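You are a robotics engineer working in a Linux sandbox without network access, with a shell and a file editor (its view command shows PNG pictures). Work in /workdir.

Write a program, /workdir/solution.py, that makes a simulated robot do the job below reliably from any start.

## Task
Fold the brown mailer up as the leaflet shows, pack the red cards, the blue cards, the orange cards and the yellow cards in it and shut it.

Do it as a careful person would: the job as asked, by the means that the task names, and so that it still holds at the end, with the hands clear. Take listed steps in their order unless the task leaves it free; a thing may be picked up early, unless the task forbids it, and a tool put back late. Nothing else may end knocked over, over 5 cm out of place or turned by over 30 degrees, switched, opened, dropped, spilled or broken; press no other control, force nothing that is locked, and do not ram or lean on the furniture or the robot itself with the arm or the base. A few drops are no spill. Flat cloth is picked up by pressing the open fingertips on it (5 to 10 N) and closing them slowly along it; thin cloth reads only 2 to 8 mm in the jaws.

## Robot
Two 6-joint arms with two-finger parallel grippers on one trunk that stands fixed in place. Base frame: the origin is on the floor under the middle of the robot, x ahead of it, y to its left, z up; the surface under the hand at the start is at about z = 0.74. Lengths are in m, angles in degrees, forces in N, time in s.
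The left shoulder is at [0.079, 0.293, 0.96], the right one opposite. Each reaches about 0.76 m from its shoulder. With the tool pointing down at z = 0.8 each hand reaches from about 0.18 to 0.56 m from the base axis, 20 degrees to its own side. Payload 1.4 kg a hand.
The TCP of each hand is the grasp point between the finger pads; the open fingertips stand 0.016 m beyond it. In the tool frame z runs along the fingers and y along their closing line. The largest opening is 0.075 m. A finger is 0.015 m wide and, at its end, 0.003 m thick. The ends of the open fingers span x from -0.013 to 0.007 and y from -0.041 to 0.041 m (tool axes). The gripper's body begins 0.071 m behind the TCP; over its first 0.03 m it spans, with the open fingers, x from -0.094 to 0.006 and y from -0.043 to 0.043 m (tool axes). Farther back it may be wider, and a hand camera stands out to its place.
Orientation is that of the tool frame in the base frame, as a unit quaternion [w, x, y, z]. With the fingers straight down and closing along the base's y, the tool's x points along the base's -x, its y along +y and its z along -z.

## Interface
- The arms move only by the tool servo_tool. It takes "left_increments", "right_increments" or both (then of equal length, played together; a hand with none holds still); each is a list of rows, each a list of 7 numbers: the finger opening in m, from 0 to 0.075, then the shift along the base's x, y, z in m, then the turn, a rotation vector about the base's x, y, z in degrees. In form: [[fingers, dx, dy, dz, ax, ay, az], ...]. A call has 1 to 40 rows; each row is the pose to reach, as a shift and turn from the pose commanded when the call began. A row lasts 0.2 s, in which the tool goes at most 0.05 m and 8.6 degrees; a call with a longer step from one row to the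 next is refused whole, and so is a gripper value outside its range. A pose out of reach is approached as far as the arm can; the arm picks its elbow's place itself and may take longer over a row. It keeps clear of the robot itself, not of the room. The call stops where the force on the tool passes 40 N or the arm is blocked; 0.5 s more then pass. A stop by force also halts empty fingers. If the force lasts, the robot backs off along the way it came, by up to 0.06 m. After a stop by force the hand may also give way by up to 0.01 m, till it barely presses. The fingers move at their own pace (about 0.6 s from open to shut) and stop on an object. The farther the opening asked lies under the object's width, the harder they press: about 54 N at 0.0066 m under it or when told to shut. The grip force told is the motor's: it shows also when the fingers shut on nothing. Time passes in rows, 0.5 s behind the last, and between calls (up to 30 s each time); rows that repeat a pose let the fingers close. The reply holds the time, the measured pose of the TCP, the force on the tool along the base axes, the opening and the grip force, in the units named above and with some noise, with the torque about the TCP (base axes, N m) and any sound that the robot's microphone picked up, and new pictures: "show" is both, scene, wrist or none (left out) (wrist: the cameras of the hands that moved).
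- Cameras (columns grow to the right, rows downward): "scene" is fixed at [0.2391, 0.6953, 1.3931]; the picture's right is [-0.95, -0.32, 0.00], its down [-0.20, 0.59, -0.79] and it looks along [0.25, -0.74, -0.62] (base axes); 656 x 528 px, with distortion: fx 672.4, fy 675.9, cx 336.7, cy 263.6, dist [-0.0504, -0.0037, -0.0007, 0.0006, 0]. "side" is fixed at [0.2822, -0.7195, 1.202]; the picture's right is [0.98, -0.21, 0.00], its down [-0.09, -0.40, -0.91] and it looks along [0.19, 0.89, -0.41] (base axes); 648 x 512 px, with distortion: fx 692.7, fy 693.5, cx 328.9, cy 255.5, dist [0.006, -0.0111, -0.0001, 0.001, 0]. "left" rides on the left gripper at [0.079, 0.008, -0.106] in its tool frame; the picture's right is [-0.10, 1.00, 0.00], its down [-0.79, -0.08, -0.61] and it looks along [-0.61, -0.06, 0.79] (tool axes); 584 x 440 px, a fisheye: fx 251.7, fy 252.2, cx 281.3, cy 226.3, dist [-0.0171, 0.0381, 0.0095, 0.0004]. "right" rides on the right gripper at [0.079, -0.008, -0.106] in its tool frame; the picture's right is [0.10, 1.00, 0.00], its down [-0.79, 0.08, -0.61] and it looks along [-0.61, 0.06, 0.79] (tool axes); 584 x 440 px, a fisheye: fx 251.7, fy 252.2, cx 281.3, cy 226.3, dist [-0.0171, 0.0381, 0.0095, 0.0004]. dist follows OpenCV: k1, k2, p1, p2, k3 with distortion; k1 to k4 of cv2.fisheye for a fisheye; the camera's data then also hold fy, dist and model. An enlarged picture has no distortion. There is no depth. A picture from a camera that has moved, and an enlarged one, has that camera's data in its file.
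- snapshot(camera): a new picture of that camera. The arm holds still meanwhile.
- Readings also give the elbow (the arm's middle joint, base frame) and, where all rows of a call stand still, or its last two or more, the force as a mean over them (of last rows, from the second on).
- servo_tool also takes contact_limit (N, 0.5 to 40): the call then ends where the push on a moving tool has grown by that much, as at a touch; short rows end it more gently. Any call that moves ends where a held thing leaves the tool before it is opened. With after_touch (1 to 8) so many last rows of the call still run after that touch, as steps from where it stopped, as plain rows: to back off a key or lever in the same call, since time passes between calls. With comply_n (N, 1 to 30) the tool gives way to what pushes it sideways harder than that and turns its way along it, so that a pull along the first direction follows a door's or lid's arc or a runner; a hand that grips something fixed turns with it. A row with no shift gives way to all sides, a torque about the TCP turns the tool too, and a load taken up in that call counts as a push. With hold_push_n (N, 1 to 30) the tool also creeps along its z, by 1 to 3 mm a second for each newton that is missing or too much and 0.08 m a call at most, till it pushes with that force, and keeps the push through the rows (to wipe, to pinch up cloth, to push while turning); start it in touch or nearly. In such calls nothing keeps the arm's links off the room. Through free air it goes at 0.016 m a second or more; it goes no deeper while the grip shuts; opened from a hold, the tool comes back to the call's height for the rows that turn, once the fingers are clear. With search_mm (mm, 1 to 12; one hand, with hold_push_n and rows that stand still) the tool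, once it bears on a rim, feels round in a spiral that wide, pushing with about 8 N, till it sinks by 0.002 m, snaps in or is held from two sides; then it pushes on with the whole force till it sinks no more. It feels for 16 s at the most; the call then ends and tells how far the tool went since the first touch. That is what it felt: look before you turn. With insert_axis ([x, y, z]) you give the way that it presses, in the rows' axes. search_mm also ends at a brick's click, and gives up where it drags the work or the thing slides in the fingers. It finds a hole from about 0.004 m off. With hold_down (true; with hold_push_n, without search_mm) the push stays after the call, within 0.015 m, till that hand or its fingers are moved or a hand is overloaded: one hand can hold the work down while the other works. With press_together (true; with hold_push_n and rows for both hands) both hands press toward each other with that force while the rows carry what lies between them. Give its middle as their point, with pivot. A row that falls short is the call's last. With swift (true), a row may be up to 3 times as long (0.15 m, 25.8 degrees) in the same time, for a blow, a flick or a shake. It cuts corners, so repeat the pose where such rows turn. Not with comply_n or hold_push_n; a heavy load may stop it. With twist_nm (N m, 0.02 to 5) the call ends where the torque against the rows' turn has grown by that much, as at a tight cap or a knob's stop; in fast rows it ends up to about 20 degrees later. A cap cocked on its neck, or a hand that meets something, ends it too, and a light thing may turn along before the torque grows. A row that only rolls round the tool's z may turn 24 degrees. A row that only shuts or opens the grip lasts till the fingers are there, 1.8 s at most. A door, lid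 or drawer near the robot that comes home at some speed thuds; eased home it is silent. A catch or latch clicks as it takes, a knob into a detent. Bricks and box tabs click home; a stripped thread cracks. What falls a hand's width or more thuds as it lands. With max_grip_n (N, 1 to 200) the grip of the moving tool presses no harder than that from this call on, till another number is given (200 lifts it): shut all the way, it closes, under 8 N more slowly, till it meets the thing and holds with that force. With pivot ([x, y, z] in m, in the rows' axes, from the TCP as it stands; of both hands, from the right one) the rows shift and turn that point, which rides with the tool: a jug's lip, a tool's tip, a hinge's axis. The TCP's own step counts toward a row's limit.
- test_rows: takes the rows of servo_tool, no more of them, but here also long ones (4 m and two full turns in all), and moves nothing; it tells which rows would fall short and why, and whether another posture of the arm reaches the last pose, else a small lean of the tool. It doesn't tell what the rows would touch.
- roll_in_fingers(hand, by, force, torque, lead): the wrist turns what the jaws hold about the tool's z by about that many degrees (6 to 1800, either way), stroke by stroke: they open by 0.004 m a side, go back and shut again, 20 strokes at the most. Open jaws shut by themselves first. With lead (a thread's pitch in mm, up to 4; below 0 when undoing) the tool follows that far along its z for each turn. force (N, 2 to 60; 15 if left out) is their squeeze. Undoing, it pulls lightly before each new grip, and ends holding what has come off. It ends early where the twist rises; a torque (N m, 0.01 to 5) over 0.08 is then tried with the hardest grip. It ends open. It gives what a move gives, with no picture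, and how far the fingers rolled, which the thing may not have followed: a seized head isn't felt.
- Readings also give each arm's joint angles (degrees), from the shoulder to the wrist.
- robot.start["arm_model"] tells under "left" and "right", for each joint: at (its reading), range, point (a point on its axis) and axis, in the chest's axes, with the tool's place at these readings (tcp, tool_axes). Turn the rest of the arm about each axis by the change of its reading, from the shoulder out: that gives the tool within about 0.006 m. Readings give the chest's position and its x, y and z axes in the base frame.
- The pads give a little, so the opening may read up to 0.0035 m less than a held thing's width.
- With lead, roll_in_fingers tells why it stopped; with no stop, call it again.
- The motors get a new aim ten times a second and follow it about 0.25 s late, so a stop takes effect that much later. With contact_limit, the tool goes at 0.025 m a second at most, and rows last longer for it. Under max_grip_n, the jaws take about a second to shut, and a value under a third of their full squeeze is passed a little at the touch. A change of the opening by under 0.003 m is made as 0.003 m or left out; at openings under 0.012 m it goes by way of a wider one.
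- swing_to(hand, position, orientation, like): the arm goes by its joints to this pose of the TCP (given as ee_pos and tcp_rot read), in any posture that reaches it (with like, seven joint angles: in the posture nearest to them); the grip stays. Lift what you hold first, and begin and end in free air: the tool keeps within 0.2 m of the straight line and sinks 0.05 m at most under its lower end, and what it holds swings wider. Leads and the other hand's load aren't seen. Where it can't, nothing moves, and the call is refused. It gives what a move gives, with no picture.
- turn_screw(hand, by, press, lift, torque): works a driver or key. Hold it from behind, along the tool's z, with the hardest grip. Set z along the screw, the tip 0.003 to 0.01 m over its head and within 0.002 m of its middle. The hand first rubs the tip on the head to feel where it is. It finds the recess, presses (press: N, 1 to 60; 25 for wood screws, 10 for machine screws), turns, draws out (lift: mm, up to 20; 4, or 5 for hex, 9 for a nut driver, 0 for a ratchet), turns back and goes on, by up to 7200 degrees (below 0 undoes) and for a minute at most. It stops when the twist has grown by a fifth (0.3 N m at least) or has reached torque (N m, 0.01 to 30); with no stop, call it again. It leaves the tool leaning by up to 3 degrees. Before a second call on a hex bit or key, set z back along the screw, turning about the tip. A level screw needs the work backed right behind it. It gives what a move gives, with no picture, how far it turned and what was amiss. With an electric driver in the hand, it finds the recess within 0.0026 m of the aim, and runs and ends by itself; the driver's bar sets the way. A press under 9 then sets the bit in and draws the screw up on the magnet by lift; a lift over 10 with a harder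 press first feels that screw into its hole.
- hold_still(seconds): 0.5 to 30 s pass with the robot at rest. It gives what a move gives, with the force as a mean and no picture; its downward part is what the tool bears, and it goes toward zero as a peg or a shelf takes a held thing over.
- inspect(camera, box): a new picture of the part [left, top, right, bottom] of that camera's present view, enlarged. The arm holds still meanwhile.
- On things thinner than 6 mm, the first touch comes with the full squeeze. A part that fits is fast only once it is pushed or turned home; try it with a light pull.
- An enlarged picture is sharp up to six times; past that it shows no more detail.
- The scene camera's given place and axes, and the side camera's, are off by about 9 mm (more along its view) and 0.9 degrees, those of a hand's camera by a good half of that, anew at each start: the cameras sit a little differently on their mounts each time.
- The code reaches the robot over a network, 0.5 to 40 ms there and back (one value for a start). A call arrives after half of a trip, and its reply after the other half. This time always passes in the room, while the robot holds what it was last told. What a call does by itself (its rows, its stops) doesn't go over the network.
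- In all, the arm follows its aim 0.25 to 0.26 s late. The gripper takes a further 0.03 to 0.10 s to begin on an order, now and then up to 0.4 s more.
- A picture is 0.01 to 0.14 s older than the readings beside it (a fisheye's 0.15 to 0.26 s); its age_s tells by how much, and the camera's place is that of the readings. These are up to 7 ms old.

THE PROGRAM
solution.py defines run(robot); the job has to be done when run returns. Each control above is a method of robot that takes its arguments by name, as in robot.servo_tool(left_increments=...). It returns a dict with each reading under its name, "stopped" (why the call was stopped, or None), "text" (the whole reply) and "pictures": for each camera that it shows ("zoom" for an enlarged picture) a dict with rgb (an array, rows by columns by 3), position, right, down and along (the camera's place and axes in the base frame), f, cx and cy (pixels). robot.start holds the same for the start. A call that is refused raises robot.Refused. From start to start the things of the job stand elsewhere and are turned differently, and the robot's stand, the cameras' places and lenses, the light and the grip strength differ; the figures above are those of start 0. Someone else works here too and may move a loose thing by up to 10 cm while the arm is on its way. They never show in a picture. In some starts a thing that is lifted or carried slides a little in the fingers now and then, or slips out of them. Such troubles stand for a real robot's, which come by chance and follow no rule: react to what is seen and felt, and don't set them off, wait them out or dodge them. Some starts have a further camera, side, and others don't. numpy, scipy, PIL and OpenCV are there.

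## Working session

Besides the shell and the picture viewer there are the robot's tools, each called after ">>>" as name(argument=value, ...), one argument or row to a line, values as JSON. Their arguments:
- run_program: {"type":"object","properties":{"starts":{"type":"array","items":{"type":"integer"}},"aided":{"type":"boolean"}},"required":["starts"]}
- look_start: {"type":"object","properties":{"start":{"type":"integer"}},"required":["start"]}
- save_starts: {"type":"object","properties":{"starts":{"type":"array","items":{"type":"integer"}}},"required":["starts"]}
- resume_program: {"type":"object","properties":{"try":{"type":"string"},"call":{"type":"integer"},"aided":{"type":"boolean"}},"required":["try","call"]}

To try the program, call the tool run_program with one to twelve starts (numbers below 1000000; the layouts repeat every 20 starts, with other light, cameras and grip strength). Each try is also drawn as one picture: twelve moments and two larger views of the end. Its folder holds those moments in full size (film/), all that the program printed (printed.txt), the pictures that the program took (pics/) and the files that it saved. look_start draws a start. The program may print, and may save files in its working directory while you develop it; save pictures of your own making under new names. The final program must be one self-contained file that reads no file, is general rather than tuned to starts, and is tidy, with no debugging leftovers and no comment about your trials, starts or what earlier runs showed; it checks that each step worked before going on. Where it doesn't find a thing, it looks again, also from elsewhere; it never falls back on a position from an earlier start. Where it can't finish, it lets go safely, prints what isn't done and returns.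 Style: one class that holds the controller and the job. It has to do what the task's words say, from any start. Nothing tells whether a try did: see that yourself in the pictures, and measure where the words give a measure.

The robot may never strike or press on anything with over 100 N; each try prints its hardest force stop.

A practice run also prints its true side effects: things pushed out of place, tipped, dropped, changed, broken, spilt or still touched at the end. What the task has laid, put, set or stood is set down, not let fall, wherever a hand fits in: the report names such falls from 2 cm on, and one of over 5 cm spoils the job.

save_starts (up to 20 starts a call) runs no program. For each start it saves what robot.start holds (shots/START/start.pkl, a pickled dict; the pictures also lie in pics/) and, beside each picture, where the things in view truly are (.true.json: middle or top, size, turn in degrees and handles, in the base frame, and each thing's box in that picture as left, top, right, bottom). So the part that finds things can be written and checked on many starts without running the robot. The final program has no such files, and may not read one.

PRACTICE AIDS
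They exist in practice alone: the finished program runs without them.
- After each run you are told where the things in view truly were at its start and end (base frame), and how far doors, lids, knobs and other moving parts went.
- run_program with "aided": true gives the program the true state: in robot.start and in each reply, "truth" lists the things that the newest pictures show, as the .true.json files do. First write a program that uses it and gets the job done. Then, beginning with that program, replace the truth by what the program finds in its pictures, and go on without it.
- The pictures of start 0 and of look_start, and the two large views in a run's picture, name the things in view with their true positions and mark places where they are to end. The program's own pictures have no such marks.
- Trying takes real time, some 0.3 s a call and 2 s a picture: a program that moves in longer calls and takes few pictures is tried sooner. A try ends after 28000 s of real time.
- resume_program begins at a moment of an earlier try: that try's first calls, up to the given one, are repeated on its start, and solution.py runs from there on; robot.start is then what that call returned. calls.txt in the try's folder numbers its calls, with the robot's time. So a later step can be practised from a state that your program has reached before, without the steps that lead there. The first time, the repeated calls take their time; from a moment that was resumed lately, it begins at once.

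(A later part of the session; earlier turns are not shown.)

```bash
cd /workdir; sed -n 800,1140p solution.py
```

```text
        """The lid is creased near the robot, the back wall where the table bears all of the base, the front wall
        where it bears a finger beyond that, and the rest far out; all with room for packs on both sides."""
        x, y, _ = GRID[self.table].T
        abreast = np.abs(x - 480) < 40
        left, right = y[abreast].max(), y[abreast & (y < -150) & (self.ground[self.table] > 0)].max(initial=y.min())
        middle = np.clip(np.clip(right + 320, left - 284, left - 256), -52, 80)
        self.edge = x[np.abs(y - middle) < 20].min()
        ahead = 275, np.clip(self.edge + 90, 275, 360), np.clip(self.edge + 176, 395, 460), 395
        self.near, self.borne, self.inland, self.far = (pose(np.eye(3), [x, middle, TABLE + HALF]) for x in ahead)
        self.station = self.near

    def find_packs(self, views, colours=COLOURS, within=150):
        """Finds packs on the table, each near where it was last if that is known. Tells whether all were seen."""
        seen = True
        for colour in (colour for colour in colours if colour not in self.packed):
            near = covered([self.packs[colour]], within) if colour in self.packs else True
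            T = find_pack(views, colour, self.table & (self.ground == 0) & near)
            if T is None:
                seen = False
            else:
                self.packs[colour] = T
        return seen

    def match(self, views, box, angles, creases):
        """The mailer's place and crease angles near the expected ones, and how well the views bear them out."""
        angles = {**angles, **self.locked}
        box, _, views = refine(views, box, angles, (8, 8, 3), {}, REACHES[1:6])
        for name in creases:
            angles[name] = scan_crease(views, box, angles, name)
        loose = {name: 3.0 for name in angles if name not in self.locked}
        box, angles, views = refine(views, box, angles, (3, 3, 1), loose, REACHES[3:])
        return Fit(agreement(views, box, angles), box, angles)

    def look(self, *creases, hands=HAND):
        """Finds the mailer and the packs anew, and measures the creases named."""
        for ahead, within, twist in ((0, 140, 36), (80, 260, 60)):
            self.park(*hands, ahead=ahead)
            views = [self.view(s) for s in hands] + [self.picture('scene')._replace(eye=self.scene, play=(1, 0.1))]
            fit = self.match(views, self.box, self.angles, creases)
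            for undone in (0, 1, 0.5):
                if fit.score < 0.75 * self.last_fit.score:
                    angles = {name: a + undone * (self.last_fit.angles.get(name, 0) - a) for name, a in self.angles.items()}
                    box = find_shape(views, self.box, angles, np.arange(-twist, twist + 1, 3), within)
                    other = self.match(views, box, angles, creases)
                    fit = other if other.score > fit.score + 0.03 else fit
            if np.linalg.norm((fit.box - self.box)[:2, 3]) > 15:
                fit = self.match(views, fit.box, fit.angles, creases)
            if fit.score > 0.15:
                self.last_fit, self.box, self.angles = fit, fit.box, dict(fit.angles)
                self.find_packs(views)
                return
            creases = self.loose_creases()
        raise Setback('the mailer is not to be seen')

    def loose_creases(self):
        return [name for name in PANELS if name in self.angles and name not in self.locked]

    # ---- Packs ----

    def obstacles(self, but):
        """Maps of how high things stand within reach of a finger and of the hand's bulk, without one pack."""
        things = panel_corners(self.box, self.angles) + [pack_corners(T) for colour, T in self.packs.items() if colour != but]
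        heights = np.max([self.ground] + [footprint([P]) * (P[:, 2].max() - TABLE) for P in things], 0)
        return [TABLE + cv2.dilate(heights, cv2.getStructuringElement(cv2.MORPH_ELLIPSE, (n, n))) for n in (3, 13)]

    def passable(self, s, ways, obstacles):
        """Whether the arm can go through the way points with its hand clear of things."""
        poses = [blend(a.pose, b.pose, t) for a, b in zip([self.goal[s]] + ways, ways) for t in (1 / 3, 2 / 3, 1)]
        fingers = finger_points(ways[-1].grip)[::3]
        for T in poses[::-1]:
            F, B = apply(T, fingers), apply(T, BULK[:, :3])
            if (F[:, 2] < on_map(obstacles[0], F)).any() or (B[:, 2] - BULK[:, 3] < on_map(obstacles[1], B) + 5).any():
                return False
        q, (low, high) = self.joints(s), self.arm[s]['range'].T
        for T in poses:
            q, reached = self.solve(s, T, q)
            if not reached or (np.minimum(q - low, high - q) < JOINT_MARGIN).any():
                return False
        return True

    def side_of(self, T):
        return LEFT if T[1, 3] > self.station[1, 3] else RIGHT

    def nearer_hand(self):
        return LEFT if self.box[1, 3] > 0 else RIGHT

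    def grasp(self, s, T, tilt, grip=59.0):
        """The way point with the fingers astride a pack, leaning along it."""
        R = T[:3, :3] @ lean(s, 0, tilt)
        return Way(pose(R, apply(T, 3 * W) - R @ (TIP - 6 * W)), grip, np.zeros(3))

    def reach(self, s, T, tilt):
        grasp = self.grasp(s, T, tilt)
        return self.route(s, self.shifted(grasp, LOW * W), 150) + [grasp]

    def grasps(self, T, tilts, obstacles):
        """The hands, the pack's poses (it is the same after half a turn) and the tilts that would do."""
        for s in (self.side_of(T), -self.side_of(T)):
            for tilt in tilts:
                for held in sorted((T, nudged(T, 180 * np.r_[0, 0, 0, W])), key=lambda T: -T[0, 0] + s * T[1, 0]):
                    if self.passable(s, self.reach(s, held, tilt), obstacles):
                        yield s, held, tilt

    def busy(self):
        """Where the blank and the hands need the table while the mailer is folded."""
        x, y = self.inland[:2, 3]
        zones = ((200, x + 73, -228, 228), (360, 420, -262, 262), (200, x + 120, -158, 158), (200, 600, -155, 0),
                 (200, 800, -120, 120))
        sweep = [P for t in np.linspace(0, 1, 5) for P in panel_corners(blend(self.box, self.station, t), self.angles)]
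        return footprint([[(a, y + b) for a in zone[:2] for b in zone[2:]] for zone in zones] + sweep) > 0

    def spots(self, s, taken, toward):
        """Poses for a pack on the free table: near a point, and turned so that the hand can lean outward."""
        nearest = 360 if len(self.built()) < 2 else 280
        free = grown(self.table, -4) & ~grown(taken | grown(self.ground, 4), 6) & (GRID[..., 0] > nearest)
        tight = sum(grown(self.ground, margin) for margin in (14, 18, 22))
        outline = PACK * [(x, y, 0) for x in np.linspace(-1, 1, 7) for y in np.linspace(-1, 1, 5)]
        places, found = GRID[::2, ::2][free[::2, ::2]] + PACK[2] * W, []
        for swing in range(-30, 91, 15):
            R = turn(W, -s * swing)
            fit = places[on_map(free, places[:, None] + outline @ R.T).all(1)]
            cost = np.linalg.norm(fit[:, :2] - toward, axis=1) + 0.3 * abs(swing) + np.maximum(0, fit[:, 0] - 580 + abs(swing))
            cost += 12 * on_map(tight, fit[:, None] + outline @ R.T).max(1)
            found += [(cost[i], pose(R, fit[i])) for i in np.argsort(cost)[:150:6]]
        return [P for _, P in sorted(found, key=lambda spot: spot[0])]

    def pick(self, colour, s, held, tilt):
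        """Tells whether the pack was still there and is now in the fingers."""
        self.make_room(s)
        *ways, above, _ = self.reach(s, held, tilt)
        self.move({s: ways + [self.raised(above, 62)]}, speed=160, rest=1)
        if not self.find_packs([self.view(s)], [colour], 40):
            return False
        T = self.packs[colour]
        T = T if T[:3, 0] @ held[:3, 0] > 0 else nudged(T, 180 * np.r_[0, 0, 0, W])
        obstacles = self.obstacles(colour)
        grasps = [self.grasp(s, T, tilt, grip) for grip in (74, 66, 59)]
        clear = [way for way in grasps if self.passable(s, [self.shifted(way, 18 * W), way], obstacles)]
        if not clear and np.linalg.norm(apply(T, 30 * U) - apply(held, 30 * U)) > 12:
            return False
        grasp = (clear + grasps[-1:])[0]
        self.move({s: [self.goal[s]._replace(grip=grasp.grip), self.shifted(grasp, 18 * W)]}, speed=80, rest=1)
        self.settle(s, 2)
        self.move({s: grasp}, speed=50, rest=1)
        self.settle(s, 2.5)
        if self.lag(s)[2] > -9:
            self.move({s: grasp._replace(grip=0)}, speed=400, rest=6, max_grip_n=12)
        if self.holds_pack(s):
            self.move({s: self.shifted(self.goal[s], LOW * W)}, speed=60)
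            return True
        self.move({s: [grasp] * 4 + [self.shifted(grasp, 30 * W)]}, speed=100, max_grip_n=200)
        return False

    def holds_pack(self, s):
        return 38 < self.opening(s) < 52

    def carrying_height(self, start, end):
        """A pack is carried low, so that it would not fall far, unless something stands on its track."""
        track = footprint([np.r_[pack_corners(start, -12), pack_corners(end, -12)]]) > footprint([pack_corners(start)])
        return HIGH if (self.ground[track] > 20).any() else LOW

    def set_down(self, s, carry, down):
        """Carries a pack through the way points and lays it down; if something is in its way, lays it back
        where it was. Tells whether it got there."""
        start = self.goal[s]
        carry = [self.shifted(start, max(0, (carry[0].pose - start.pose)[2, 3]) * W)] + carry
        self.move({s: carry}, speed=100, rest=1)
        free = self.settle(s) < 12
        if not free:
            self.move({s: carry[::-1] + [start]}, speed=100, rest=1)
            down = [self.shifted(start, -LOW * W)]
        held = self.holds_pack(s)
        if held:
            self.move({s: down + [self.shifted(down[-1], push=-1.5 * W)]}, speed=40, rest=1)
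        self.let_go(s)
        return free and held

    def let_go(self, s):
        free = self.shifted(self.goal[s], grip=52)
        self.move({s: free}, speed=400, rest=3, max_grip_n=200)
        self.move({s: drawn_back(free, 70)}, speed=70)

    def shifts(self, colour, taken, rise, toward=None):
        """How a pack can be carried, that high, off the taken part of the table: toward a point, or else not far."""
        obstacles = self.obstacles(colour)
        taken = taken | covered([T for name, T in self.packs.items() if name != colour], 8)
        for s, held, tilt in islice(self.grasps(self.packs[colour], TILTS, obstacles), 3):
            reach, spots = self.reach(s, held, tilt), self.spots(s, taken, toward or held[:2, 3])
            for spot in (spot for spot in spots if self.carrying_height(held, spot) <= rise):
                down = self.grasp(s, spot, tilt)
                ways = [self.shifted(down, rise * W), self.shifted(down, 10 * W), down]
                if self.passable(s, [*reach, self.shifted(reach[-1], rise * W), *ways, drawn_back(down, 70)], obstacles):
                    yield Shift(colour, s, held, tilt, spot, [way._replace(grip=0) for way in ways])

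    def shift_pack(self, colour, s, held, tilt, spot, ways):
        self.carried.append(colour)
        if self.pick(colour, s, held, tilt) and self.set_down(s, ways[:-1], ways[-1:]):
            self.packs[colour] = spot
        else:
            self.lay_flat(colour)

    def move_pack(self, colour, *where):
        """Carries a pack off the taken part of the table, or else draws it into the open. Tells whether there was a way."""
        for shift in self.shifts(colour, *where):
            self.shift_pack(*shift)
            return True
        obstacles = self.obstacles(colour)
        return not any(self.grasps(self.packs[colour], TILTS, obstacles)) and self.drag_pack(colour, obstacles)

    def touch(self, s, T, tilt, beyond, rise=0.0):
        """The way point with the fingertip's lowest corner on a pack, that far beyond its middle."""
        R = lean(s, *tilt)
        return Way(pose(R, T[:3, 3] + (beyond, 0, PACK[2] + rise) - R @ (TIP - np.clip(R[2] * (15, 5, 0), -6, 6))), 0)

    def reach_over(self, s, T, how):
        return self.route(s, self.touch(s, T, *how, 10), 150)

    def touches(self, s, colour, obstacles):
        """The tilts and spots that would do: first those tried least, near the middle, that do not stretch the arm."""
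        def cost(how):
            elbow = np.degrees(self.solve(s, self.touch(s, T, *how).pose, self.joints(s))[0][2])
            return 20 * self.drags.count((colour, how[0])) - 2 * how[1] - min(elbow, 50)

        T, ways = self.packs[colour], product(DRAG_TILTS, (3, -5, -12))
        return sorted((how for how in ways if self.passable(s, self.reach_over(s, T, how), obstacles)), key=cost)

    def plan_drag(self, s, colour, obstacles):
        """How to touch a pack and the pose that it can be drawn to, or None."""
        def distance(P):
            return np.linalg.norm(P[:2, 3] - self.handy(s))

        T = self.packs[colour]
        here, borne, touches = covered([T], 8), grown(self.table, -12), self.touches(s, colour, obstacles)
        goals = [nudged(T, [*far * turn(W, a)[0], 0, 0, 0]) for far in range(30, 210, 25) for a in range(0, 360, 10)]
        for goal in sorted(goals, key=distance)[:120]:
            track, heading = footprint([np.r_[pack_corners(T), pack_corners(goal)]]) > here, unit((goal - T)[:3, 3])
            if (obstacles[0][track] > TABLE).any() or not borne[covered([goal])].all():
                continue
            if distance(goal) > distance(T) - 40 and not any(self.grasps(goal, TILTS, obstacles)):
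                continue
            for how in touches:
                stays_flat = (np.abs((how[1] * U + 11 * heading) @ T[:3, :3]) < PACK - 5).all()
                if stays_flat and self.passable(s, self.reach_over(s, T, how) + [self.touch(s, goal, *how, 10)], obstacles):
                    return how, goal

    def drag_pack(self, colour, obstacles):
        """Looks closely at a pack that no hand can grasp, and draws it into the open. Tells whether there was a way."""
        s = self.side_of(self.packs[colour])
        plan = self.plan_drag(s, colour, obstacles)
        if not plan:
            return False
        self.make_room(s)
        above = self.touch(s, self.packs[colour], *plan[0], 10)
        self.move({s: self.route(s, self.raised(above, 55), 150)}, speed=160, rest=1)
        if self.find_packs([self.view(s)], [colour], 40):
            how, goal = self.plan_drag(s, colour, obstacles) or plan
            self.drags.append((colour, how[0]))
            height = 0 if how[0] == plan[0][0] else 150
            self.drag(s, self.touch(s, self.packs[colour], *how), self.touch(s, goal, *how), 5, height)
            self.packs[colour] = goal
        return True

    def drag(self, s, on, there, force, height):
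        """Comes from a height, presses a fingertip on a pack and draws it along."""
        press = -force * W
        pull = press + 0.55 * force * unit((there.pose - on.pose)[:3, 3])
        self.move({s: self.route(s, self.shifted(on, 10 * W), height)}, speed=100, rest=1)
        self.settle(s, 3)
        self.move({s: [on, on._replace(push=press), on._replace(push=pull), there._replace(push=pull)]}, speed=50, rest=1)
        if self.lag(s)[2] < 7:
            self.catch_up(s)
        self.move({s: [there._replace(push=press), there, there, self.shifted(there, 30 * W)]}, speed=50)

    def lay_flat(self, colour):
        """Looks for a pack that got away, and draws it over by its top if it stands on an edge."""
        for _ in range(3):
            views = []
            for ahead in (80, 0):
                self.park(*HAND, ahead=ahead)
                views += [self.view(s) for s in HAND]
            T = find_pack(views, colour, self.table & (self.ground == 0), STANCES)
            if T is None or T[2, 2] > 0.9:
                return
            s, obstacles, corners = self.side_of(T), self.obstacles(colour), pack_corners(T)
            top, normal = corners[corners[:, 2] > T[2, 3]].mean(0) - PACK[2] * W, unit(T[:3, 2] * (1, 1, 0))
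            landing = min((top + 35 * normal, top - 35 * normal),
                          key=lambda P: 10 * on_map(obstacles[1], P) + np.linalg.norm(P[:2] - self.handy(s)))
            on, there = (pose(np.eye(3), top + t * (landing - top - 5 * W)) for t in (-0.15, 1.7))
            for tilt in DRAG_TILTS:
                if self.passable(s, self.reach_over(s, on, (tilt, 0)) + [self.touch(s, there, tilt, 0, 10)], obstacles):
                    self.make_room(s)
                    self.drag(s, self.touch(s, on, tilt, 0), self.touch(s, there, tilt, 0), 3, 150)
                    break

    def handy(self, s):
        """Where a hand picks up best."""
        return 430, self.station[1, 3] + s * 200

    def lying_on(self, taken):
        """The packs that lie on a part of the table, the farthest first."""
        found = [colour for colour, T in self.packs.items() if (covered([T]) & grown(taken, -4)).any()]
        return sorted(found, key=lambda colour: -self.packs[colour][0, 3])

    def evict(self, taken, rise, but=None):
        """Moves one of the packs off a part of the table. Tells whether there was a way."""
        return any(self.move_pack(colour, taken, rise) for colour in self.lying_on(taken) if colour != but)

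    def beside(self, colour, others):
        return [other for other in others if self.side_of(self.packs[other]) == self.side_of(self.packs[colour])]

    def leaves_room(self, shift, busy):
        """Whether the other packs on that side can be carried low off the busy part of the table afterward.
        A pack counts as larger each time that it has been carried, since it may come to lie off its spot."""
        larger = 1 + np.r_[6 * self.carried.count(shift.colour) / PACK[:2], 0, 0]
        packs, self.packs = self.packs, {**self.packs, shift.colour: shift.spot * larger}
        taken = busy | covered([shift.spot], 12)
        room = all(any(self.shifts(colour, taken, LOW)) for colour in self.beside(shift.colour, self.lying_on(busy)))
        self.packs = packs
        return room

    def clear_table(self):
        """Moves the packs that lie in the way of the folding; where there is no room, first their neighbours."""
        for _ in range(10):
            busy = self.busy()
            crowding = self.lying_on(busy)
            neighbours = [colour for colour in self.packs
                          if colour not in crowding and self.beside(colour, crowding) and self.carried.count(colour) < 3]
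            shifts = (shift for colour in crowding + neighbours for shift in islice(self.shifts(colour, busy, LOW), 0, 120, 2))
            shift = next((shift for shift in shifts if self.leaves_room(shift, busy)), None)
            if shift:
                self.shift_pack(*shift)
            elif not (self.evict(busy, LOW) or self.evict(busy, HIGH)):
                return
            self.look()

    def look_inside(self):
        """Finds the packs in the box from above it."""
        s = self.nearer_hand()
        self.make_room(s)
        self.move({s: self.route(s, self.way((-95, 0, 215), lean(s, 0, 16, 25), 75, self.mount[s][:3, 3]), 115)}, rest=1)
        view, floor = self.view(s), footprint(panel_corners(self.box, {})[:1]) > 0
```

```bash
cd /workdir; sed -n 1140,1490p solution.py
```

```text
        view, floor = self.view(s), footprint(panel_corners(self.box, {})[:1]) > 0
        for colour in COLOURS:
            T = find_pack([view], colour, floor)
            if T is not None and on_map(floor, T[:3, 3]):
                self.packed[colour] = inv(self.box) @ T
                self.packs.pop(colour, None)
        self.park(*HAND)

    def pack(self, colour):
        """Lays a pack in its quarter of the box. Tells whether a hand could get at it."""
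        u, side, roll = QUARTERS[colour]
        for s, held, tilt in self.grasps(self.packs[colour], PACKING_TILTS, self.obstacles(colour)):
            def at(u, v, rise, roll=roll):
                T = pose(turn(V, roll) @ turn(W, -s * 90), [u, v, HALF + PACK[2] * cos(roll) + PACK[1] * sin(abs(roll)) + rise])
                return self.grasp(s, self.box @ T, tilt, 0)

            rise = self.carrying_height(held, nudged(self.box, [0, s * 200, PACK[2], 0, 0, -s * 90]))
            carry = [at(0, s * 200, rise, 0), at(0, s * 165, HIGH, 0), at(u / 2, side * 41, 70), at(u, side * 41, 24)]
            if not (self.pick(colour, s, held, tilt) and self.set_down(s, carry, [at(u, side * 41, 4), at(u, side * 31 + 1, 0)])):
                self.lay_flat(colour)
            self.look()
            self.look_inside()
            return True
        return False

    def misplaced(self):
        """The packs in the box that lie in the way of the next, the wings or the flap."""
        return [colour for colour, T in self.packed.items()
                if abs(T[0, 3] - QUARTERS[colour][0] - 4) > 11 or abs(QUARTERS[colour][1] * (T[1, 3] - 1) - 32) > 8]

    def tidy(self, colour):
        """Draws a pack in the box to its place."""
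        u, s, roll = QUARTERS[colour]
        R = turn(V, roll) @ lean(s, 0, 26, 90)
        on, there = (self.way([*spot, HALF + 2 * PACK[2]], R, 0, CORNER) for spot in (self.packed[colour][:2, 3], (u, s * 33)))
        self.hold_wall(-s, 16)
        self.drag(s, on, there, 4, 115)
        self.lift_off(-s, slant=0)
        self.look()
        self.look_inside()

    # ---- Holding ----

    def place(self, way):
        return apply(inv(self.box) @ way.pose, TIP)

    def raised(self, way, height):
        """The way point lifted to a height, and drawn in where the arm is stretched."""
        return self.shifted(way, max(0, height - self.place(way)[2]) * (W - np.clip(way.pose[0, 3] / 150 - 3.2, 0, 0.7) * U))

    def route(self, s, way, height, wide=None):
        """Way points that rise to a height, go round the mailer that wide, and come down to the way point."""
        ways = [self.raised(self.goal[s], height), self.raised(way, height)]
        if wide:
            ways[1:1] = [self.shifted(w, max(0, wide - s * self.place(w)[1]) * s * V) for w in ways]
        return ways + [way]

    def hold_down(self, s, spot, R, slant=20, force=20.0):
        way = self.way([*spot, HALF], R, 0, CORNER)
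        self.move({s: self.route(s, self.shifted(way, 16 * W - slant * U), 75) + [self.shifted(way, 9 * W)]})
        self.press(s, way, force)

    def press(self, s, way, force):
        """Presses down with a force, or with less where the arm's reading of it nears the limit."""
        self.move({s: [way, self.shifted(way, push=-2 * W)]}, speed=20)
        self.move({s: self.shifted(way, push=-16 * W)}, speed=60)
        reading = np.linalg.norm(self.reading[HAND[s] + '_wrist_force'])
        self.move({s: self.shifted(way, push=-min(force, 16 + max(0, 31 - reading)) * W)}, speed=60)

    def lift_off(self, s, slant=12):
        here = self.shifted(self.goal[s])
        self.move({s: [here, here, self.shifted(here, 12 * W)]}, speed=80)
        above = self.shifted(here, 75 * W - slant * U)
        aside = self.shifted(above, max(0, 130 - s * self.place(here)[1]) * s * V)
        self.move({s: [self.shifted(here, 18 * W - slant * U), above, aside]})

    def park(self, *hands, ahead=0):
        """Takes hands up beside the mailer, where their cameras see all of it."""
        x, y = np.clip(self.box[:2, 3], (300, -60), (400, 70))
        ways = {}
        for s in hands:
            R = lean(s, 0, 25, 50 + ahead / 2)
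            ways[s] = self.route(s, Way(pose(R, [x - 20 + ahead, y + s * 165, TABLE + 150] - R @ TIP), 75, np.zeros(3)), 150)
        self.move(ways, speed=160, rest=1)
        for s in hands:
            self.settle(s, 3.5, 150)

    # ---- Creasing ----

    def pinch_up(self, s, edge, inward, R, length, force, angle):
        """Raises a flat panel with one hand: one fingertip presses on the card beyond the crease while
        the other squeezes the panel's edge and rolls it up. Tells whether the edge stayed on the pad."""
        across, stride = V * np.sign(inward @ R[:, 1]), (length + 74) / 2
        foot = edge + stride * inward + HALF * W

        def at(a, grip, push=0.0, on_foot=0.7):
            reach = foot - edge - length * ((1 - cos(a)) * inward + sin(a) * W) + HALF * W
            span = 75 if grip == 75 else np.linalg.norm(reach)
            roll = rot(np.cross(W, inward) * np.arctan2(-reach[2], reach @ inward))
            way = self.way(foot, roll @ R, grip, CORNER + across * span / 2, -push * W)
            return way._replace(at=CORNER + across * span * (on_foot - 0.5))

        self.move({s: self.route(s, self.shifted(at(0, 75), 10 * W), 75)})
        self.settle(s)
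        self.move({s: [at(0, 75), at(0, 75, 2)]}, speed=20)
        self.move({s: at(0, 75, force)}, speed=50, rest=1)
        for on_foot in (0.7, 0.78, 0.86, 0.94):  # eases the outer finger till it slides to the edge
            self.move({s: at(0, 20, force, on_foot)}, speed=400, rest=7, max_grip_n=0.55 * force)
            first = self.opening(s)
            if first < stride + 1:
                break
        if first > length:
            self.move({s: [at(a, 20, force) for a in np.linspace(0, angle, 5)[1:]]}, speed=18, rest=2)
        held = first > length and self.opening(s) > length - 6
        self.move({s: self.goal[s]._replace(grip=75)}, speed=400, rest=3, max_grip_n=200)
        loose = self.shifted(self.goal[s])
        self.move({s: [loose, self.shifted(loose, 12 * W - 6 * inward), self.shifted(at(8, 75), 40 * W - 8 * inward)]}, speed=80)
        return held

    def bend(self, s, panel, at, first, most, limit=14.0, by_side=True, by_edge=0, braced=False):
        """Folds a crease with the way points at(angle), where the finger lies over the panel's side edge
        or its far edge. The arm is soft, so at each step it pushes as hard as it was pushed back at
        the last, square to the contact so as not to slip. Up to the angle `by_edge` the pad bears on
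        the bare edge, and leads by force rather than by place. Where the work is `braced`, the hand
        that holds it pushes against the other. Gives the angle reached."""
        axis, reached, force, hold = PANELS[panel].axis, first, 0.0, self.goal[-s]
        self.move({s: at(first)}, speed=60)
        for _ in range(30):
            step, extra = (5, 1.2) if reached < by_edge else (np.clip((most - reached) / 3, 5, 12), 0)
            angle = reached + step
            way, T = at(angle), panel_poses({**self.angles, panel: angle})[panel]
            normal, outward = T[:3, 2], T[:3, :3] @ np.cross(W, axis)
            edge = outward if by_side else T[:3, :3] @ axis
            finger = unit(np.cross(np.cross(edge, self.box[:3, :3].T @ way.pose[:3, 2]), edge))
            push = unit(normal - 0.1 * outward - 0.8 * min(0, normal @ finger) * finger)
            ways = {s: self.shifted(way, push=(force + extra) * push)}
            if braced:
                ways[-s] = hold._replace(push=hold.push - ways[s].push * (0.7, 0.7, 0))
            self.move(ways, speed=70)
            lever = (apply(inv(T), self.place(way)) - PANELS[panel].point) @ np.cross(W, axis)
            lag = (self.place(way) - self.tip(s)) @ push / (push @ normal)
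            reached, force = max(reached, angle - np.degrees(lag / max(lever, 35))), max(0, self.load(s) @ push)
            self.angles[panel] = max(first, 0.654 * reached - 8)
            if reached > most - 3 or force > limit:
                break
        return reached

    def set_crease(self, s, panel, at, first, most, rest, away, **options):
        """Folds a crease, holds it so that it springs back less, and takes the finger away."""
        hold = self.goal[-s]
        most = self.bend(s, panel, at, first, most, **options)
        self.move({s: self.goal[s]._replace(push=0.75 * self.goal[s].push),
                   -s: hold._replace(push=(hold.push + self.goal[-s].push) / 2)})
        self.dwell()
        back = [at(a) for a in np.linspace(max(most, rest), rest, 7)]
        self.move({s: back + [self.shifted(back[-1], away)], -s: hold}, speed=80)

    def fold_over(self, s, panel, crease, length, R, hold, most):
        """Gets a pad behind a panel's raised edge and folds the panel over while the other hand holds:
        first by its edge, then by its face."""
        inward, first = np.cross(PANELS[panel].axis, W), max(12, self.angles[panel] - 15)
        pad, slope = TIP - V * 20 * np.sign(inward @ R[:, 1]), np.degrees(np.arcsin(inward @ R[:, 2]))
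        lowest = np.clip(length * sin(self.angles[panel]) - 11, 2, 8)

        def at(a):
            along, normal = sin(a) * W - cos(a) * inward, -sin(a) * inward - cos(a) * W
            bite = 14 * (sin(slope) * inward - cos(slope) * W if a < 90 - slope else -along)
            place = crease + length * along + HALF * normal + bite
            return self.way(place + max(0, lowest - place[2]) * W, R, 40, pad)

        above, behind = self.shifted(at(first), 25 * W - 18 * inward), self.shifted(at(first), 4 * W - 10 * inward)
        self.move({s: self.route(s, above, 45) + [behind]}, speed=90)
        self.hold_down(-s, **hold)
        self.move({s: self.shifted(at(first), -6 * inward)}, speed=60)
        self.set_crease(s, panel, at, first, most, 60, 48 * W - 8 * inward, by_side=False, by_edge=40, braced=True)
        self.lift_off(-s)

    def dwell(self):
        """Card that is held folded springs back less."""
        self.reading = self.robot.hold_still(seconds=30)

    def make_room(self, s):
        """Takes the other hand out to its own side."""
        other = self.goal[-s]
        rise, shift = max(0, 85 - self.place(other)[2]) * W, max(0, 190 + s * self.place(other)[1]) * -s * V
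        self.move({-s: [self.shifted(other, rise), self.shifted(other, rise + shift)]})

    def pinch_panel(self, name, s, edge, inward, R, length, force, angle):
        self.arrange()
        self.make_room(s)
        first = self.angles[name] = max(0, self.angles.get(name, 0))
        held = self.pinch_up(s, edge, inward, R, length, force, min(45, angle - first))
        self.angles[name] = first + (12 if held else 3)
        self.look(name)

    def lift_panel(self, name, least, *pinch):
        """Gets a flat panel's edge off the table, so that a finger finds room under it."""
        self.insist(lambda: self.angles.get(name, 0) > least, lambda _: self.pinch_panel(name, *pinch),
                    'a panel does not come off the table', 5)

    def crease_wing(self, s, most):
        name = 'wing', s
        self.lift_panel(name, 6, s, np.array([200, s * 130, 0]), -s * V, lean(s, 0, 33), 48, 20, 36)
        hold = dict(spot=(185, -s * 26), R=lean(-s, 22, 25))
        self.fold_over(s, name, np.array([200, s * 82, 0]), 48, lean(s, 20, 33), hold, most)
        self.look(name)

    def lift_side(self, s):
        self.lift_panel(('inner', s), 8.5, s, np.array([0, s * 213.2, 0]), -s * V, lean(s, 0, 15), 59, 20, 45)

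    def crease_front_wall(self, s, most):
        """This long crease gives way with a snap: a second pinch takes it past that, before the soft arm pushes it."""
        near = self.nearer_hand()
        pinch = near, np.array([-121.7, near * 40, 0]), U, lean(near, 0, 20, 90), 57.7, 26
        self.lift_panel('front', 6, *pinch, 40)
        if self.angles['front'] < 20:
            self.pinch_panel('front', *pinch, self.angles['front'] + 42)
        hold = dict(spot=(23, -s * 30), R=lean(-s, -2, 36, 90), slant=0, force=25)
        self.fold_over(s, 'front', np.array([-64, s * 22, 0]), 57.7, lean(s, -18, 38, 90), hold, most)
        self.angles.update({('front ear', s): -8, ('front ear', -s): -8})
        self.look('front', ('front ear', s), ('front ear', -s))

    def slide(self, target):
        """Draws the blank over the table with a fingertip on each side wall, or on the base where that is
        raised; but not so far that a finger would press beyond the table's edge."""
        def point(s):
            if self.angles.get(('outer', s), 0) > 20:
                return np.array([-14, s * 34, HALF])
            x = apply(self.box, s * 135 * V)[0]
            return np.array([np.clip(max(285 - x, min(self.edge + 50 - target[0, 3], 400 - x)), 10, 52), s * 135, HALF])

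        def spot(s, box, height=0.0, push=(0, 0, 0)):
            R = lean(s, 0, 4, 80) if point(s)[0] > 0 else box[:3, :3] @ lean(s, 0, 28, 84)
            return Way(pose(R, apply(box, point(s) + height * W) - R @ TIP), 0, np.array(push, float))

        press, short = -13 * W, max(0, *(self.edge + 45 - apply(target, point(s))[0] for s in HAND))
        target = pose(np.eye(3), short * U) @ target
        self.move({s: self.route(s, spot(s, self.box, 9), 75) for s in HAND})
        self.move({s: [spot(s, self.box), spot(s, self.box, 0, press)] for s in HAND}, speed=40, rest=1)
        drag = {s: press + 6 * unit((spot(s, target).pose - spot(s, self.box).pose)[:3, 3] + 1e-6) for s in HAND}
        track = [blend(self.box, target, t) for t in np.linspace(0, 1, 5)]
        self.move({s: [spot(s, box, 0, drag[s]) for box in track] for s in HAND}, speed=60, rest=1)
        self.catch_up(*HAND)
        self.move({s: [spot(s, target, 0, press), spot(s, target), spot(s, target, 75)] for s in HAND}, speed=80)
        self.box = target

    def sweep(self, panel, angle, spot, R, gap=0.0, grip=0.0, finger=(1, -1)):
        """The way point behind a panel whose crease is at that angle."""
        return self.against({**self.angles, panel: angle}, panel, spot, R, grip, finger, gap)

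    def above_table(self, way, height=1.5):
        low = apply(inv(self.box) @ way.pose, finger_points(way.grip))[:, 2].min()
        return way._replace(pose=self.shifted(way, max(0, height - HALF - low) * W).pose)

    def wing_grip(self, s, grip=0.0, back=0.0, pitch=0.0, rise=0.0, force=0.0):
        """The way point astride an upright wing, for the back wall's angle and the lid's pitch; the force bends the wall."""
        lid = panel_poses({'back': back, 'lid': pitch - back})['lid']
        place = apply(lid, (148, s * (82 + 15 * cos(self.angles['wing', s])), 19.5 + rise))
        way = self.way(place, lid[:3, :3] @ lean(s), grip, np.zeros(3), force * (cos(back) * W - sin(back) * U))
        return way._replace(at=apply(inv(way.pose) @ self.box @ lid, (105, s * (82 - 35 * sin(back)), 0)))

    def crease_flap(self, s, most):
        """One hand lifts a flat lid by its wing, so that the other gets a finger under the flap."""
        def at(a, gap=0.0):
            spot = np.interp(a, [25, 90], [285, 280]), s * np.interp(a, [15, 50, 150], [60, 57, 52])
            R = lean(s, np.interp(a, [50, 130], [62, 45]), 18)
            return self.above_table(self.sweep('flap', a, spot, R, gap, 60, (s,)))

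        first = max(15, self.angles.get('flap', 0))
        start = at(first, gap=1)
        self.move({s: self.route(s, self.shifted(start, 22 * s * V + 5 * W), 75, 130)})
        if self.angles.get('flap', 0) < 15:
            self.move({-s: self.route(-s, self.wing_grip(-s, 40, rise=58), 62) + [self.wing_grip(-s, 40)]})
            self.move({-s: self.wing_grip(-s)}, speed=60, rest=4)
            self.move({-s: self.wing_grip(-s, pitch=2.5, rise=15)}, speed=60, rest=1)
            self.move({s: start}, speed=50, rest=1)
            self.move({-s: [self.wing_grip(-s, grip, pitch=2, rise=9) for grip in (0, 30)]}, speed=60, rest=2)
            self.move({-s: self.wing_grip(-s, 30, rise=62)})
        self.hold_down(-s, (197, s * 15), lean(-s, 31, 29), slant=0, force=24)
        self.set_crease(s, 'flap', at, first, most, 45, 50 * s * V + 50 * W, limit=17, by_edge=50, braced=True)
        self.lift_off(-s)
        self.look('flap')

    def crease_back_wall(self, s, most):
        """Takes the lid by a wing and carries it over the base, nearly level: that folds the back wall
        forward and the lid back, out of the hands' way. Then draws the blank to its next station."""
        at = partial(self.wing_grip, s)
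        R, first = lean(-s, 12, 34, 90), self.angles.get('back', 0)
        pitch = first + self.angles.get('lid', 0)
        self.move({s: self.route(s, at(40, first, pitch, 58), 62) + [at(40, first, pitch)]})
        self.hold_down(-s, (-22, -s * 21), R, slant=0, force=26)
        self.move({s: at(0, first, pitch)}, speed=60, rest=4)
        arc = np.linspace(first, most, 10)[1:]
        stages = list(zip(arc, np.interp(arc, [30, 70], [9.5, 7.3])))
        braced = [self.shifted(self.goal[-s], push=0.85 * force * sin(a) * U - 26 * W) for a, force in stages]
        self.move({s: [at(0, a, a / 12, 0, force) for a, force in stages], -s: braced}, speed=60, rest=2)
        self.dwell()
        self.move({s: [at(0, a, 12) for a in np.linspace(most, 92, 5)],
                   -s: self.shifted(self.goal[-s], push=-18 * W)}, speed=60, rest=2)
        self.lift_off(-s, slant=0)
        self.make_room(s)
        self.angles.update(back=88, lid=-75)
        self.box = self.inland
        self.move({s: self.shifted(at(0, 92, 12), 8 * U)}, speed=70, rest=2)
        self.move({s: at(30, 92, 12)}, speed=100, rest=2)
        self.move({s: at(30, 92, 12, 55)})
        self.angles.update({'back': 75, 'lid': -70, ('back ear', s): -10, ('back ear', -s): -10})
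        self.look('back', 'lid', ('back ear', s), ('back ear', -s))

    def crease_ear(self, s, end, most):
        """Folds an ear in past the right angle; `end` is 1 at the back and -1 at the front."""
        name = ('back ear' if end > 0 else 'front ear', s)

        def at(a, gap=0.0):
            R = lean(s, 52, 32) if end > 0 else lean(s, np.interp(a, [100, 140], [-12, 0]), 38, 90)
            higher = max(0, 76 - self.angles['back']) / 2 if end > 0 and a < 10 else 0
            return self.above_table(self.sweep(name, a, (end * 87 + higher, s * 135), R, gap), 5)

        first = self.angles[name] if end > 0 or self.angles[name] > 45 else -10
        start = at(first, gap=13)
        self.hold_base(-s)
        self.move({s: self.route(s, self.shifted(start, 30 * s * V + 25 * W), 85, 175) + [start]})
        self.set_crease(s, name, at, first, most, 65, 45 * s * V + 25 * W, limit=6)
        self.lift_off(-s, slant=0)
        self.look(name, name[0].split()[0], 'lid')

    def hold_base(self, s):
        self.hold_down(s, (-14, s * 34), lean(s, 0, 28, 84), slant=0, force=18)

    def hold_ear(self, s):
        """Takes a back ear and presses it onto the base, which sets the back wall upright."""
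        ear, first = ('back ear', s), self.angles['back']

        def at(a, grip=0.0, down=0.0):
            place = apply(panel_poses({**self.angles, 'back': a})[ear], (92, s * 130, 0))
            return self.way(place, turn(V, 90 - a) @ lean(s, 0, 32, 90 - self.angles[ear]), grip, TIP, -down * W)

        self.move({s: self.route(s, self.shifted(at(first, 36), 42 * W), 90)})
        self.settle(s)
        self.move({s: at(first, 36)}, speed=80)
        self.move({s: at(first)}, speed=60, rest=3)
        self.move({s: [at(a, 0, 5) for a in np.linspace(first, 90, 4)] + [at(90, 0, 16)]}, speed=50)
        self.angles['back'] = 90

    def stand_front(self, s):
        """Nudges the front wall upright, or its ear would prop up the side wall's top."""
        at = partial(self.sweep, 'front', spot=(-107, s * 28), R=lean(s, -10, 36, 90))
        start = at(self.angles['front'], gap=10)
        self.move({s: self.route(s, start, 85)})
        self.move({s: self.shifted(at(94), push=1.2 * U)}, speed=50)
        self.dwell()
```

```bash
cd /workdir; sed -n 1490,1825p solution.py
```

```text
        self.dwell()
        self.move({s: start}, speed=50)
        self.angles['front'] = 88

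    def on_wall(self, s, down):
        """The way point with the upper finger pressing on a side wall's top, and the lower one beside the wall."""
        pad = TIP - s * V * 21
        return self.way((32, s * 77, 54), lean(s, 61, 9), 42, pad, -down * (W + 0.06 * s * V))._replace(at=pad - 12 * W)

    def raise_side(self, s):
        """Swings a side wall up against the ears and bends its top over them. Tells whether the finger ends on that top."""
        outer, top, inner = (('outer', s), ('top', s), ('inner', s))
        first, curl, skew = self.angles.get(outer, 0), self.angles.get(top, 0) + self.angles[inner], 0 if self.locked else 0.2

        def behind(angle, over=0.0, inward=0.0, down=0.0):
            R, grip = lean(s, np.interp(angle, [0, 20, 80], [32, 44, 59]), 8), np.interp(angle, [60, 90], [0, 48])
            if curl < 70:
                spot = np.interp(angle, [30, 90], [0, 30]), s * np.interp(angle, [0, 30, 70], [206, 194, 170])
                way = self.against({outer: angle, top: over, inner: curl + min(angle, 5)}, inner, spot, R, grip, (-s,))
            else:
                way = self.against({outer: angle}, outer, (30, s * (141 - over / 4)), R, 42, (s,))
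            return self.shifted(self.above_table(way, 2), push=inward * (skew * U - s * V) - down * W)

        ready = self.shifted(behind(first), (12 + first / 3) * s * V)
        self.move({s: self.route(s, self.shifted(ready, 6 * s * V + 6 * W), 85, 200) + [ready]})
        self.settle(s)
        self.bend(s, outer, lambda a: behind(a, min(a, 6)), first, 84, 8, by_side=False)
        stages = (15, 7, 4), (30, 6, 9), (50, 3 if curl < 70 else 6, 11), (70, 1 if curl < 70 else 5, 12)
        self.move({s: [behind(90, *stage) for stage in stages] + [self.on_wall(s, 12)]}, speed=40, rest=1)
        _, v, w = self.tip(s, TIP - s * V * 21)
        on_top = s * v < 84 and w > 43
        self.angles.update({outer: 50, top: 50, inner: 65} if on_top else {outer: 45})
        return on_top

    def latch_side(self, s):
        """The far hand leaves its hold and pinches the side wall flat; the near hand presses the tabs
        into their slots. Tells whether they clicked."""
        def astride(v, w, down=0.0, gap=0.0):
            grip = 94.8 - v + gap
            return self.way((-16, s * v, w), lean(s, 0, 34), grip, TIP - s * V * grip / 2, -down * W)

        loose, self.heard = self.shifted(self.goal[-s]), []
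        free = loose._replace(grip=30) if self.place(loose)[2] > 10 else loose
        rising = [self.shifted(free, rise * W) for rise in (15, 85 - self.place(loose)[2])]
        self.move({-s: [loose, loose, free, free, *rising, astride(20, 85, gap=-30), astride(62, 76, gap=20)]}, speed=80)
        self.settle(-s)
        self.move({-s: [astride(62, 50, 2, 17), astride(63, 38, 6, 3), astride(65, 24, 4, 1), astride(68, 9, 3, 1)],
                   s: [self.on_wall(s, down) for down in (12, 12, 8, 4)]}, speed=40, rest=1)
        for down in (9, 15, 21):
            if self.tip(-s)[2] > 16:
                self.move({-s: astride(66, 9, down, 2)}, speed=40, rest=2)
        self.move({-s: [astride(68, 9, 3, 1), astride(76, 8, 1), astride(85.8, 8)], s: self.on_wall(s, 1)}, speed=30)
        for rest, pinched in ((3, 16), (10, 16), (10, 24)):
            for force, grip in ((3, 0), (pinched, 0), (pinched + 4, 12), (25, 12), (29, 12)):
                self.move({s: self.on_wall(s, force), -s: self.goal[-s]._replace(grip=grip)}, speed=60, rest=rest)
                if len(self.heard) > 1 and grip or self.opening(-s) < 5:
                    return bool(self.heard)
        return bool(self.heard)

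    def build_side(self, s):
        self.arrange()
        raised = [('outer', s)] if self.angles.get(('outer', s), 0) > 20 else []
        if not raised:
            self.crease_ears([s], 76)
        if self.locked:
            self.hold_base(-s)
        else:
            self.hold_ear(-s)
            self.stand_front(s)
            self.look('front', *raised, hands=[s])
        if not self.raise_side(s):
            raise Stopped('a side wall did not come up')
        latched = self.latch_side(s)
        free = self.shifted(self.goal[-s], grip=30 if latched else 60)
        self.move({-s: free, s: self.on_wall(s, 6)}, speed=100, rest=3, max_grip_n=200)
        self.move({-s: [self.shifted(free, 70 * W - 16 * U), self.shifted(free, 75 * W - 16 * U - 120 * s * V)]}, speed=80)
        loose = self.on_wall(s, 0)
        self.move({s: [loose, loose, self.shifted(loose, 9 * W + 8 * s * V), self.shifted(loose, 25 * W + 70 * s * V)]}, speed=80)
        walls = 'front', 'back', *((name, s) for name in ('outer', 'top', 'inner', 'front ear', 'back ear'))
        if latched:
            self.locked.update(dict.fromkeys(walls, 90))
            self.angles.update(self.locked)
        self.look(*(name for name in walls if name not in self.locked), 'lid')

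    def wall_grip(self, s, ahead, grip, rise=0.0, down=0.0):
        return self.way((-27 - rise / 4, s * 90, 42 + rise), lean(s, 0, ahead), grip, TIP, -down * W)

    def hold_side(self, s):
        self.move({s: self.route(s, self.wall_grip(s, 25, 30, 35), 85) + [self.wall_grip(s, 25, 30)]})
        self.move({s: self.wall_grip(s, 25, 0)}, speed=80, rest=3)

    def carry_box(self, s, station):
        self.hold_side(s)
        self.box = station
        self.move({s: self.wall_grip(s, 25, 0)}, speed=60, rest=2)
        self.move({s: self.wall_grip(s, 25, 30)}, speed=80, rest=2)

    def lid_push(self, s, a, gap=0.0):
        spot = np.interp(a, [-30, 10], [208, 225]), s * np.interp(a, [-20, 30], [62, 30])
        return self.sweep('lid', a, spot, lean(s, np.interp(a, [0, 30, 70], [58, 50, 35]), 12), gap)

    def raise_lid(self, s, most=28):
        """One hand holds a side wall while the other swings the lid up and past upright."""
        first = self.angles['lid']
        start, free, held = self.lid_push(s, first, gap=8), self.wall_grip(-s, 52, 30), self.wall_grip(-s, 52, 0)
        self.move({-s: free, s: self.route(s, self.shifted(start, 50 * s * V), 85, 170) + [start]})
        self.move({-s: [held, held, self.shifted(held, push=-8 * W)]}, speed=80, rest=2)
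        self.bend(s, 'lid', partial(self.lid_push, s), first, most, 6)
        self.move({s: [self.lid_push(s, most), self.lid_push(s, -10)]}, speed=80)
        above = self.shifted(free, 26 * W - 24 * U)
        self.move({-s: [held, free, free, above, self.shifted(above, 8 * W - 60 * s * V)]}, speed=80)
        self.angles['lid'] = 3

    def hold_wall(self, s, force=24):
        way = self.way((-8, s * 91, 59.8), lean(s, 32, 10), 0, CORNER + s * 2.5 * V)
        self.move({s: [self.shifted(way, 20 * W + 50 * s * V), self.shifted(way, 7 * W)]}, speed=80, rest=1)
        self.settle(s)
        self.press(s, way, force)

    def bend_lid(self, s, most=76):
        self.set_crease(s, 'lid', partial(self.lid_push, s), 0, most, 22, 50 * W + 60 * s * V, limit=6)
        expected = self.angles['lid'] = min(self.angles['lid'], 26)
        self.look('lid', hands=[s])
        if abs(self.angles['lid'] - expected) > 16:
            self.angles['lid'] = expected
            raise Stopped('the lid is not where it was left')

    def ridge_grip(self, s, lid, flap, grip, out):
        """The way point with one fingertip on the lid and the other on the flap, astride their crease."""
        poses = panel_poses({**self.angles, 'lid': lid, 'flap': flap})
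        (along, _, up), (down, _, front) = -poses['lid'][:3, :3].T, poses['flap'][:3, :3].T * [[1], [1], [-1]]
        R = lean(s, out, 28, 90)
        span = grip * R[:, 1] * np.sign(R[0, 1])
        behind, _ = np.linalg.lstsq(np.c_[along, -down], span + HALF * (front - up), rcond=None)[0]
        return self.way(apply(poses['lid'], (246.6, 0, 0)) + behind * along + HALF * up - span / 2, R, grip, CORNER)

    def lead_lid(self, s, hold, *stages):
        """Leads lid and flap through stages of their grip: at each, the soft arm pushes as hard as it was
        pushed back, and the hand at the way point `hold` pushes against it."""
        for way in [self.ridge_grip(s, *stage) for stage in stages]:
            for _ in range(4):
                push = self.load(s) * (1, 0, 1)
                pushing = self.shifted(way, push=push * 11 / max(11, np.linalg.norm(push)))
                self.move({s: pushing, -s: hold._replace(push=hold.push - pushing.push * (0.7, 0.7, 0))}, speed=40)
                if np.linalg.norm(self.lag(s)[::2]) < 4:
                    break

    def shut_lid(self, s):
        """Pinches the flap in, leads it down behind the front wall, and presses the lid home."""
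        hold, start = self.goal[-s], self.ridge_grip(s, self.angles['lid'], max(62, self.angles['flap']), 50, 5)
        self.move({s: self.route(s, self.shifted(start, 25 * W), 175)})
        self.move({s: start}, speed=40)
        self.lead_lid(s, hold, (45, 75, 47, 0), (50, 90, 45, -5), (54, 102, 43, -10), (57, 112, 42, -13))
        if self.angles['lid'] < 45 and not (self.load(s)[0] > 1.2):
            raise Stopped('the lid slipped out of the fingers')
        self.lead_lid(s, hold, (63, 112, 42, -15), (68, 112, 42, -15))
        self.lead_lid(s, hold, (73, 106, 42, -15), (77, 98, 42, -13), (79, 88, 44, -9))

        def on_lid(a, force, out=3):
            R = lean(s, out, 28, 90)
            lid = panel_poses({**self.angles, 'lid': a})['lid']
            return self.way(apply(lid, (209, 0, -HALF)), R, 60, CORNER + V * np.sign(R[0, 1]) * 30, force * lid[:3, 2])

        self.move({s: on_lid(80, 4, -5), -s: hold}, speed=40, rest=2)
        loose = self.shifted(hold)
        self.move({-s: [loose, loose, drawn_back(loose, 25)]}, speed=80)  # out of the wing's way
        for force in (5, 9, 14):
            self.move({s: on_lid(90, force)}, speed=40, rest=3)
            if self.lag(s)[2] > 14:
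                raise Stopped('the finger is not on the lid')
        self.dwell()
        up = self.shifted(on_lid(90, 0), 80 * W + 20 * U)
        self.move({s: [on_lid(90, 0), up, self.shifted(up, 190 * s * V)]}, speed=60)
        self.angles.update(dict.fromkeys(('lid', 'flap', ('wing', LEFT), ('wing', RIGHT)), 90))

    # ---- The job ----

    def insist(self, done, attempt, failure, tries=4):
        for count in range(tries):
            if done():
                return
            try:
                attempt(count)
            except Stopped as stop:
                self.recover()
        if failure and not done():
            raise Setback(failure)

    def recover(self):
        for _ in range(3):
            self.back_off()
            with suppress(Stopped):
                self.look(*self.loose_creases())
                return
        raise Setback('the hands do not get clear')

    def back_off(self):
        """Sets a held pack down, lets go, and draws the hands back along their fingers and up."""
        for s in HAND:
            if self.goal[s].grip == 0 and self.holds_pack(s):
                with suppress(Stopped):
                    self.move({s: self.shifted(self.goal[s], (4 - self.tip(s)[2]) * W)}, speed=25, contact_limit=6)
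        for _ in range(3):
            loose = {s: Way(self.tool(s), min(75, self.opening(s) + 30), np.zeros(3)) for s in HAND}
            back = {s: drawn_back(way, 35) for s, way in loose.items()}
            up = {s: self.shifted(way, max(0, 120 - self.place(way)[2]) * W) for s, way in back.items()}
            with suppress(Stopped):
                self.move(loose, speed=80, rest=3, max_grip_n=200)
                self.move({s: [back[s], up[s]] for s in HAND}, speed=60)
                return

    def at_station(self):
        off, (shift, angle) = inv(self.station) @ self.box, (36, 10) if self.locked else (14, 4)
        return np.linalg.norm(off[:2, 3]) < shift and off[0, 0] > cos(angle)

    def built(self):
        """The sides whose walls are latched."""
        return [s for s in HAND if ('outer', s) in self.locked]

    def arrange(self):
        """Brings the mailer to its station, and clears the table round it while a side wall lies flat."""
        def attempt(_):
            if self.built():
                self.carry_box(self.built()[0], self.station)
            else:
                self.slide(self.station)
            self.look()
            clear()

        def clear():
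            if len(self.built()) < 2:
                self.clear_table()

        clear()
        self.insist(self.at_station, attempt, 'the mailer does not slide into reach', 5)

    def crease(self, name, least, fold, most):
        """Folds a crease, farther each time, till it stays at the least angle."""
        def attempt(count):
            self.arrange()
            fold(most + 5 * count)

        self.insist(lambda: self.angles.get(name, 0) >= least, attempt, 'a crease does not stay folded')

    def crease_lid(self):
        self.crease(('wing', LEFT), 83, partial(self.crease_wing, LEFT), 155)
        self.crease('flap', 58, partial(self.crease_flap, RIGHT), 108)
        self.crease(('wing', RIGHT), 83, partial(self.crease_wing, RIGHT), 155)

    def crease_walls(self):
        self.station = self.borne
        self.crease('back', 55, partial(self.crease_back_wall, LEFT), 144)
        self.station = self.inland
        self.crease('front', 75, partial(self.crease_front_wall, RIGHT), 152)
        self.station = self.far
        for s in HAND:
            self.lift_side(s)

    def crease_ears(self, sides=HAND, least=86):
        for s in sides:
            for end, name in ((-1, 'front ear'), (1, 'back ear')):
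                self.crease((name, s), least, partial(self.crease_ear, s, end), 157)

    def build_sides(self, sides=(RIGHT, LEFT)):
        for s in sides:
            self.insist(lambda: s in self.built(), lambda _: self.build_side(s), 'a side wall does not latch')

    def pack_all(self):
        def attempt(colour, count):
            if colour not in self.packs or count % 4 == 3:
                self.packs.pop(colour, None)
                self.look_inside()
                self.park(*HAND)
                self.find_packs([view for *_, view in self.tour(LOOKOUTS[-5:])])
                self.look()
                return
            self.arrange()
            T = self.packs[colour]
            handy, taken = self.handy(self.side_of(T)), grown(footprint(panel_corners(self.box, self.angles)), 50)
            approach = grown(footprint([[T[:2, 3], T[:2, 3] - (120, 0), handy]]), 45)
            if self.pack(colour):
                return
            if any(self.move_pack(colour, taken, rise, handy) or self.evict(taken | approach, rise, colour)
                   for rise in (LOW, HIGH)):
                self.look()
            else:
                self.packs.pop(colour)
                self.ground[GRID[..., 0] > 200] *= 0.88  # the heights are guessed on the safe side

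        for colour in COLOURS:
            self.insist(lambda: colour in self.packed, partial(attempt, colour), f'the {colour} cards are not in the mailer', 11)
            self.insist(lambda: not self.misplaced(), lambda count: self.tidy(self.misplaced()[-(count % 2)]), None, 3)

    def close_box(self):
        def swing_up(_):
            self.carry_box(LEFT, self.station)
            self.raise_lid(RIGHT)
            self.look('lid')

        def shut(_):
            self.hold_wall(LEFT)
            self.look('lid', hands=[RIGHT])
            if self.angles['lid'] < 20:
                self.bend_lid(RIGHT)
            self.shut_lid(RIGHT)
            self.lift_off(LEFT, slant=0)
            self.dwell()
            self.look('lid')

        self.station = pose(turn(W, -22), self.far[:3, 3])
        self.insist(lambda: self.angles['lid'] > -10 and self.at_station(), swing_up, 'the lid does not stay up')
        self.insist(lambda: self.angles['lid'] > 86, shut, 'the lid does not stay shut', 5)

    def fold_up(self):
        self.survey(self.calibrate())
        self.look()
        self.crease_lid()
        self.crease_walls()
        self.crease_ears()
        self.build_sides()

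    def run(self):
        steps = {'folding the mailer up': self.fold_up, 'packing the cards': self.pack_all, 'shutting the mailer': self.close_box}
        for done, step in enumerate(steps.values()):
            try:
                step()
            except (Setback, self.robot.Refused) as reason:
                with suppress(self.robot.Refused):
                    self.back_off()
                print(f'Stopped: {reason}. Not done: {", ".join(list(steps)[done:])}.')
                return
        print('The mailer is folded up, packed and shut.')


def run(robot):
    MailerPacker(robot).run()
```

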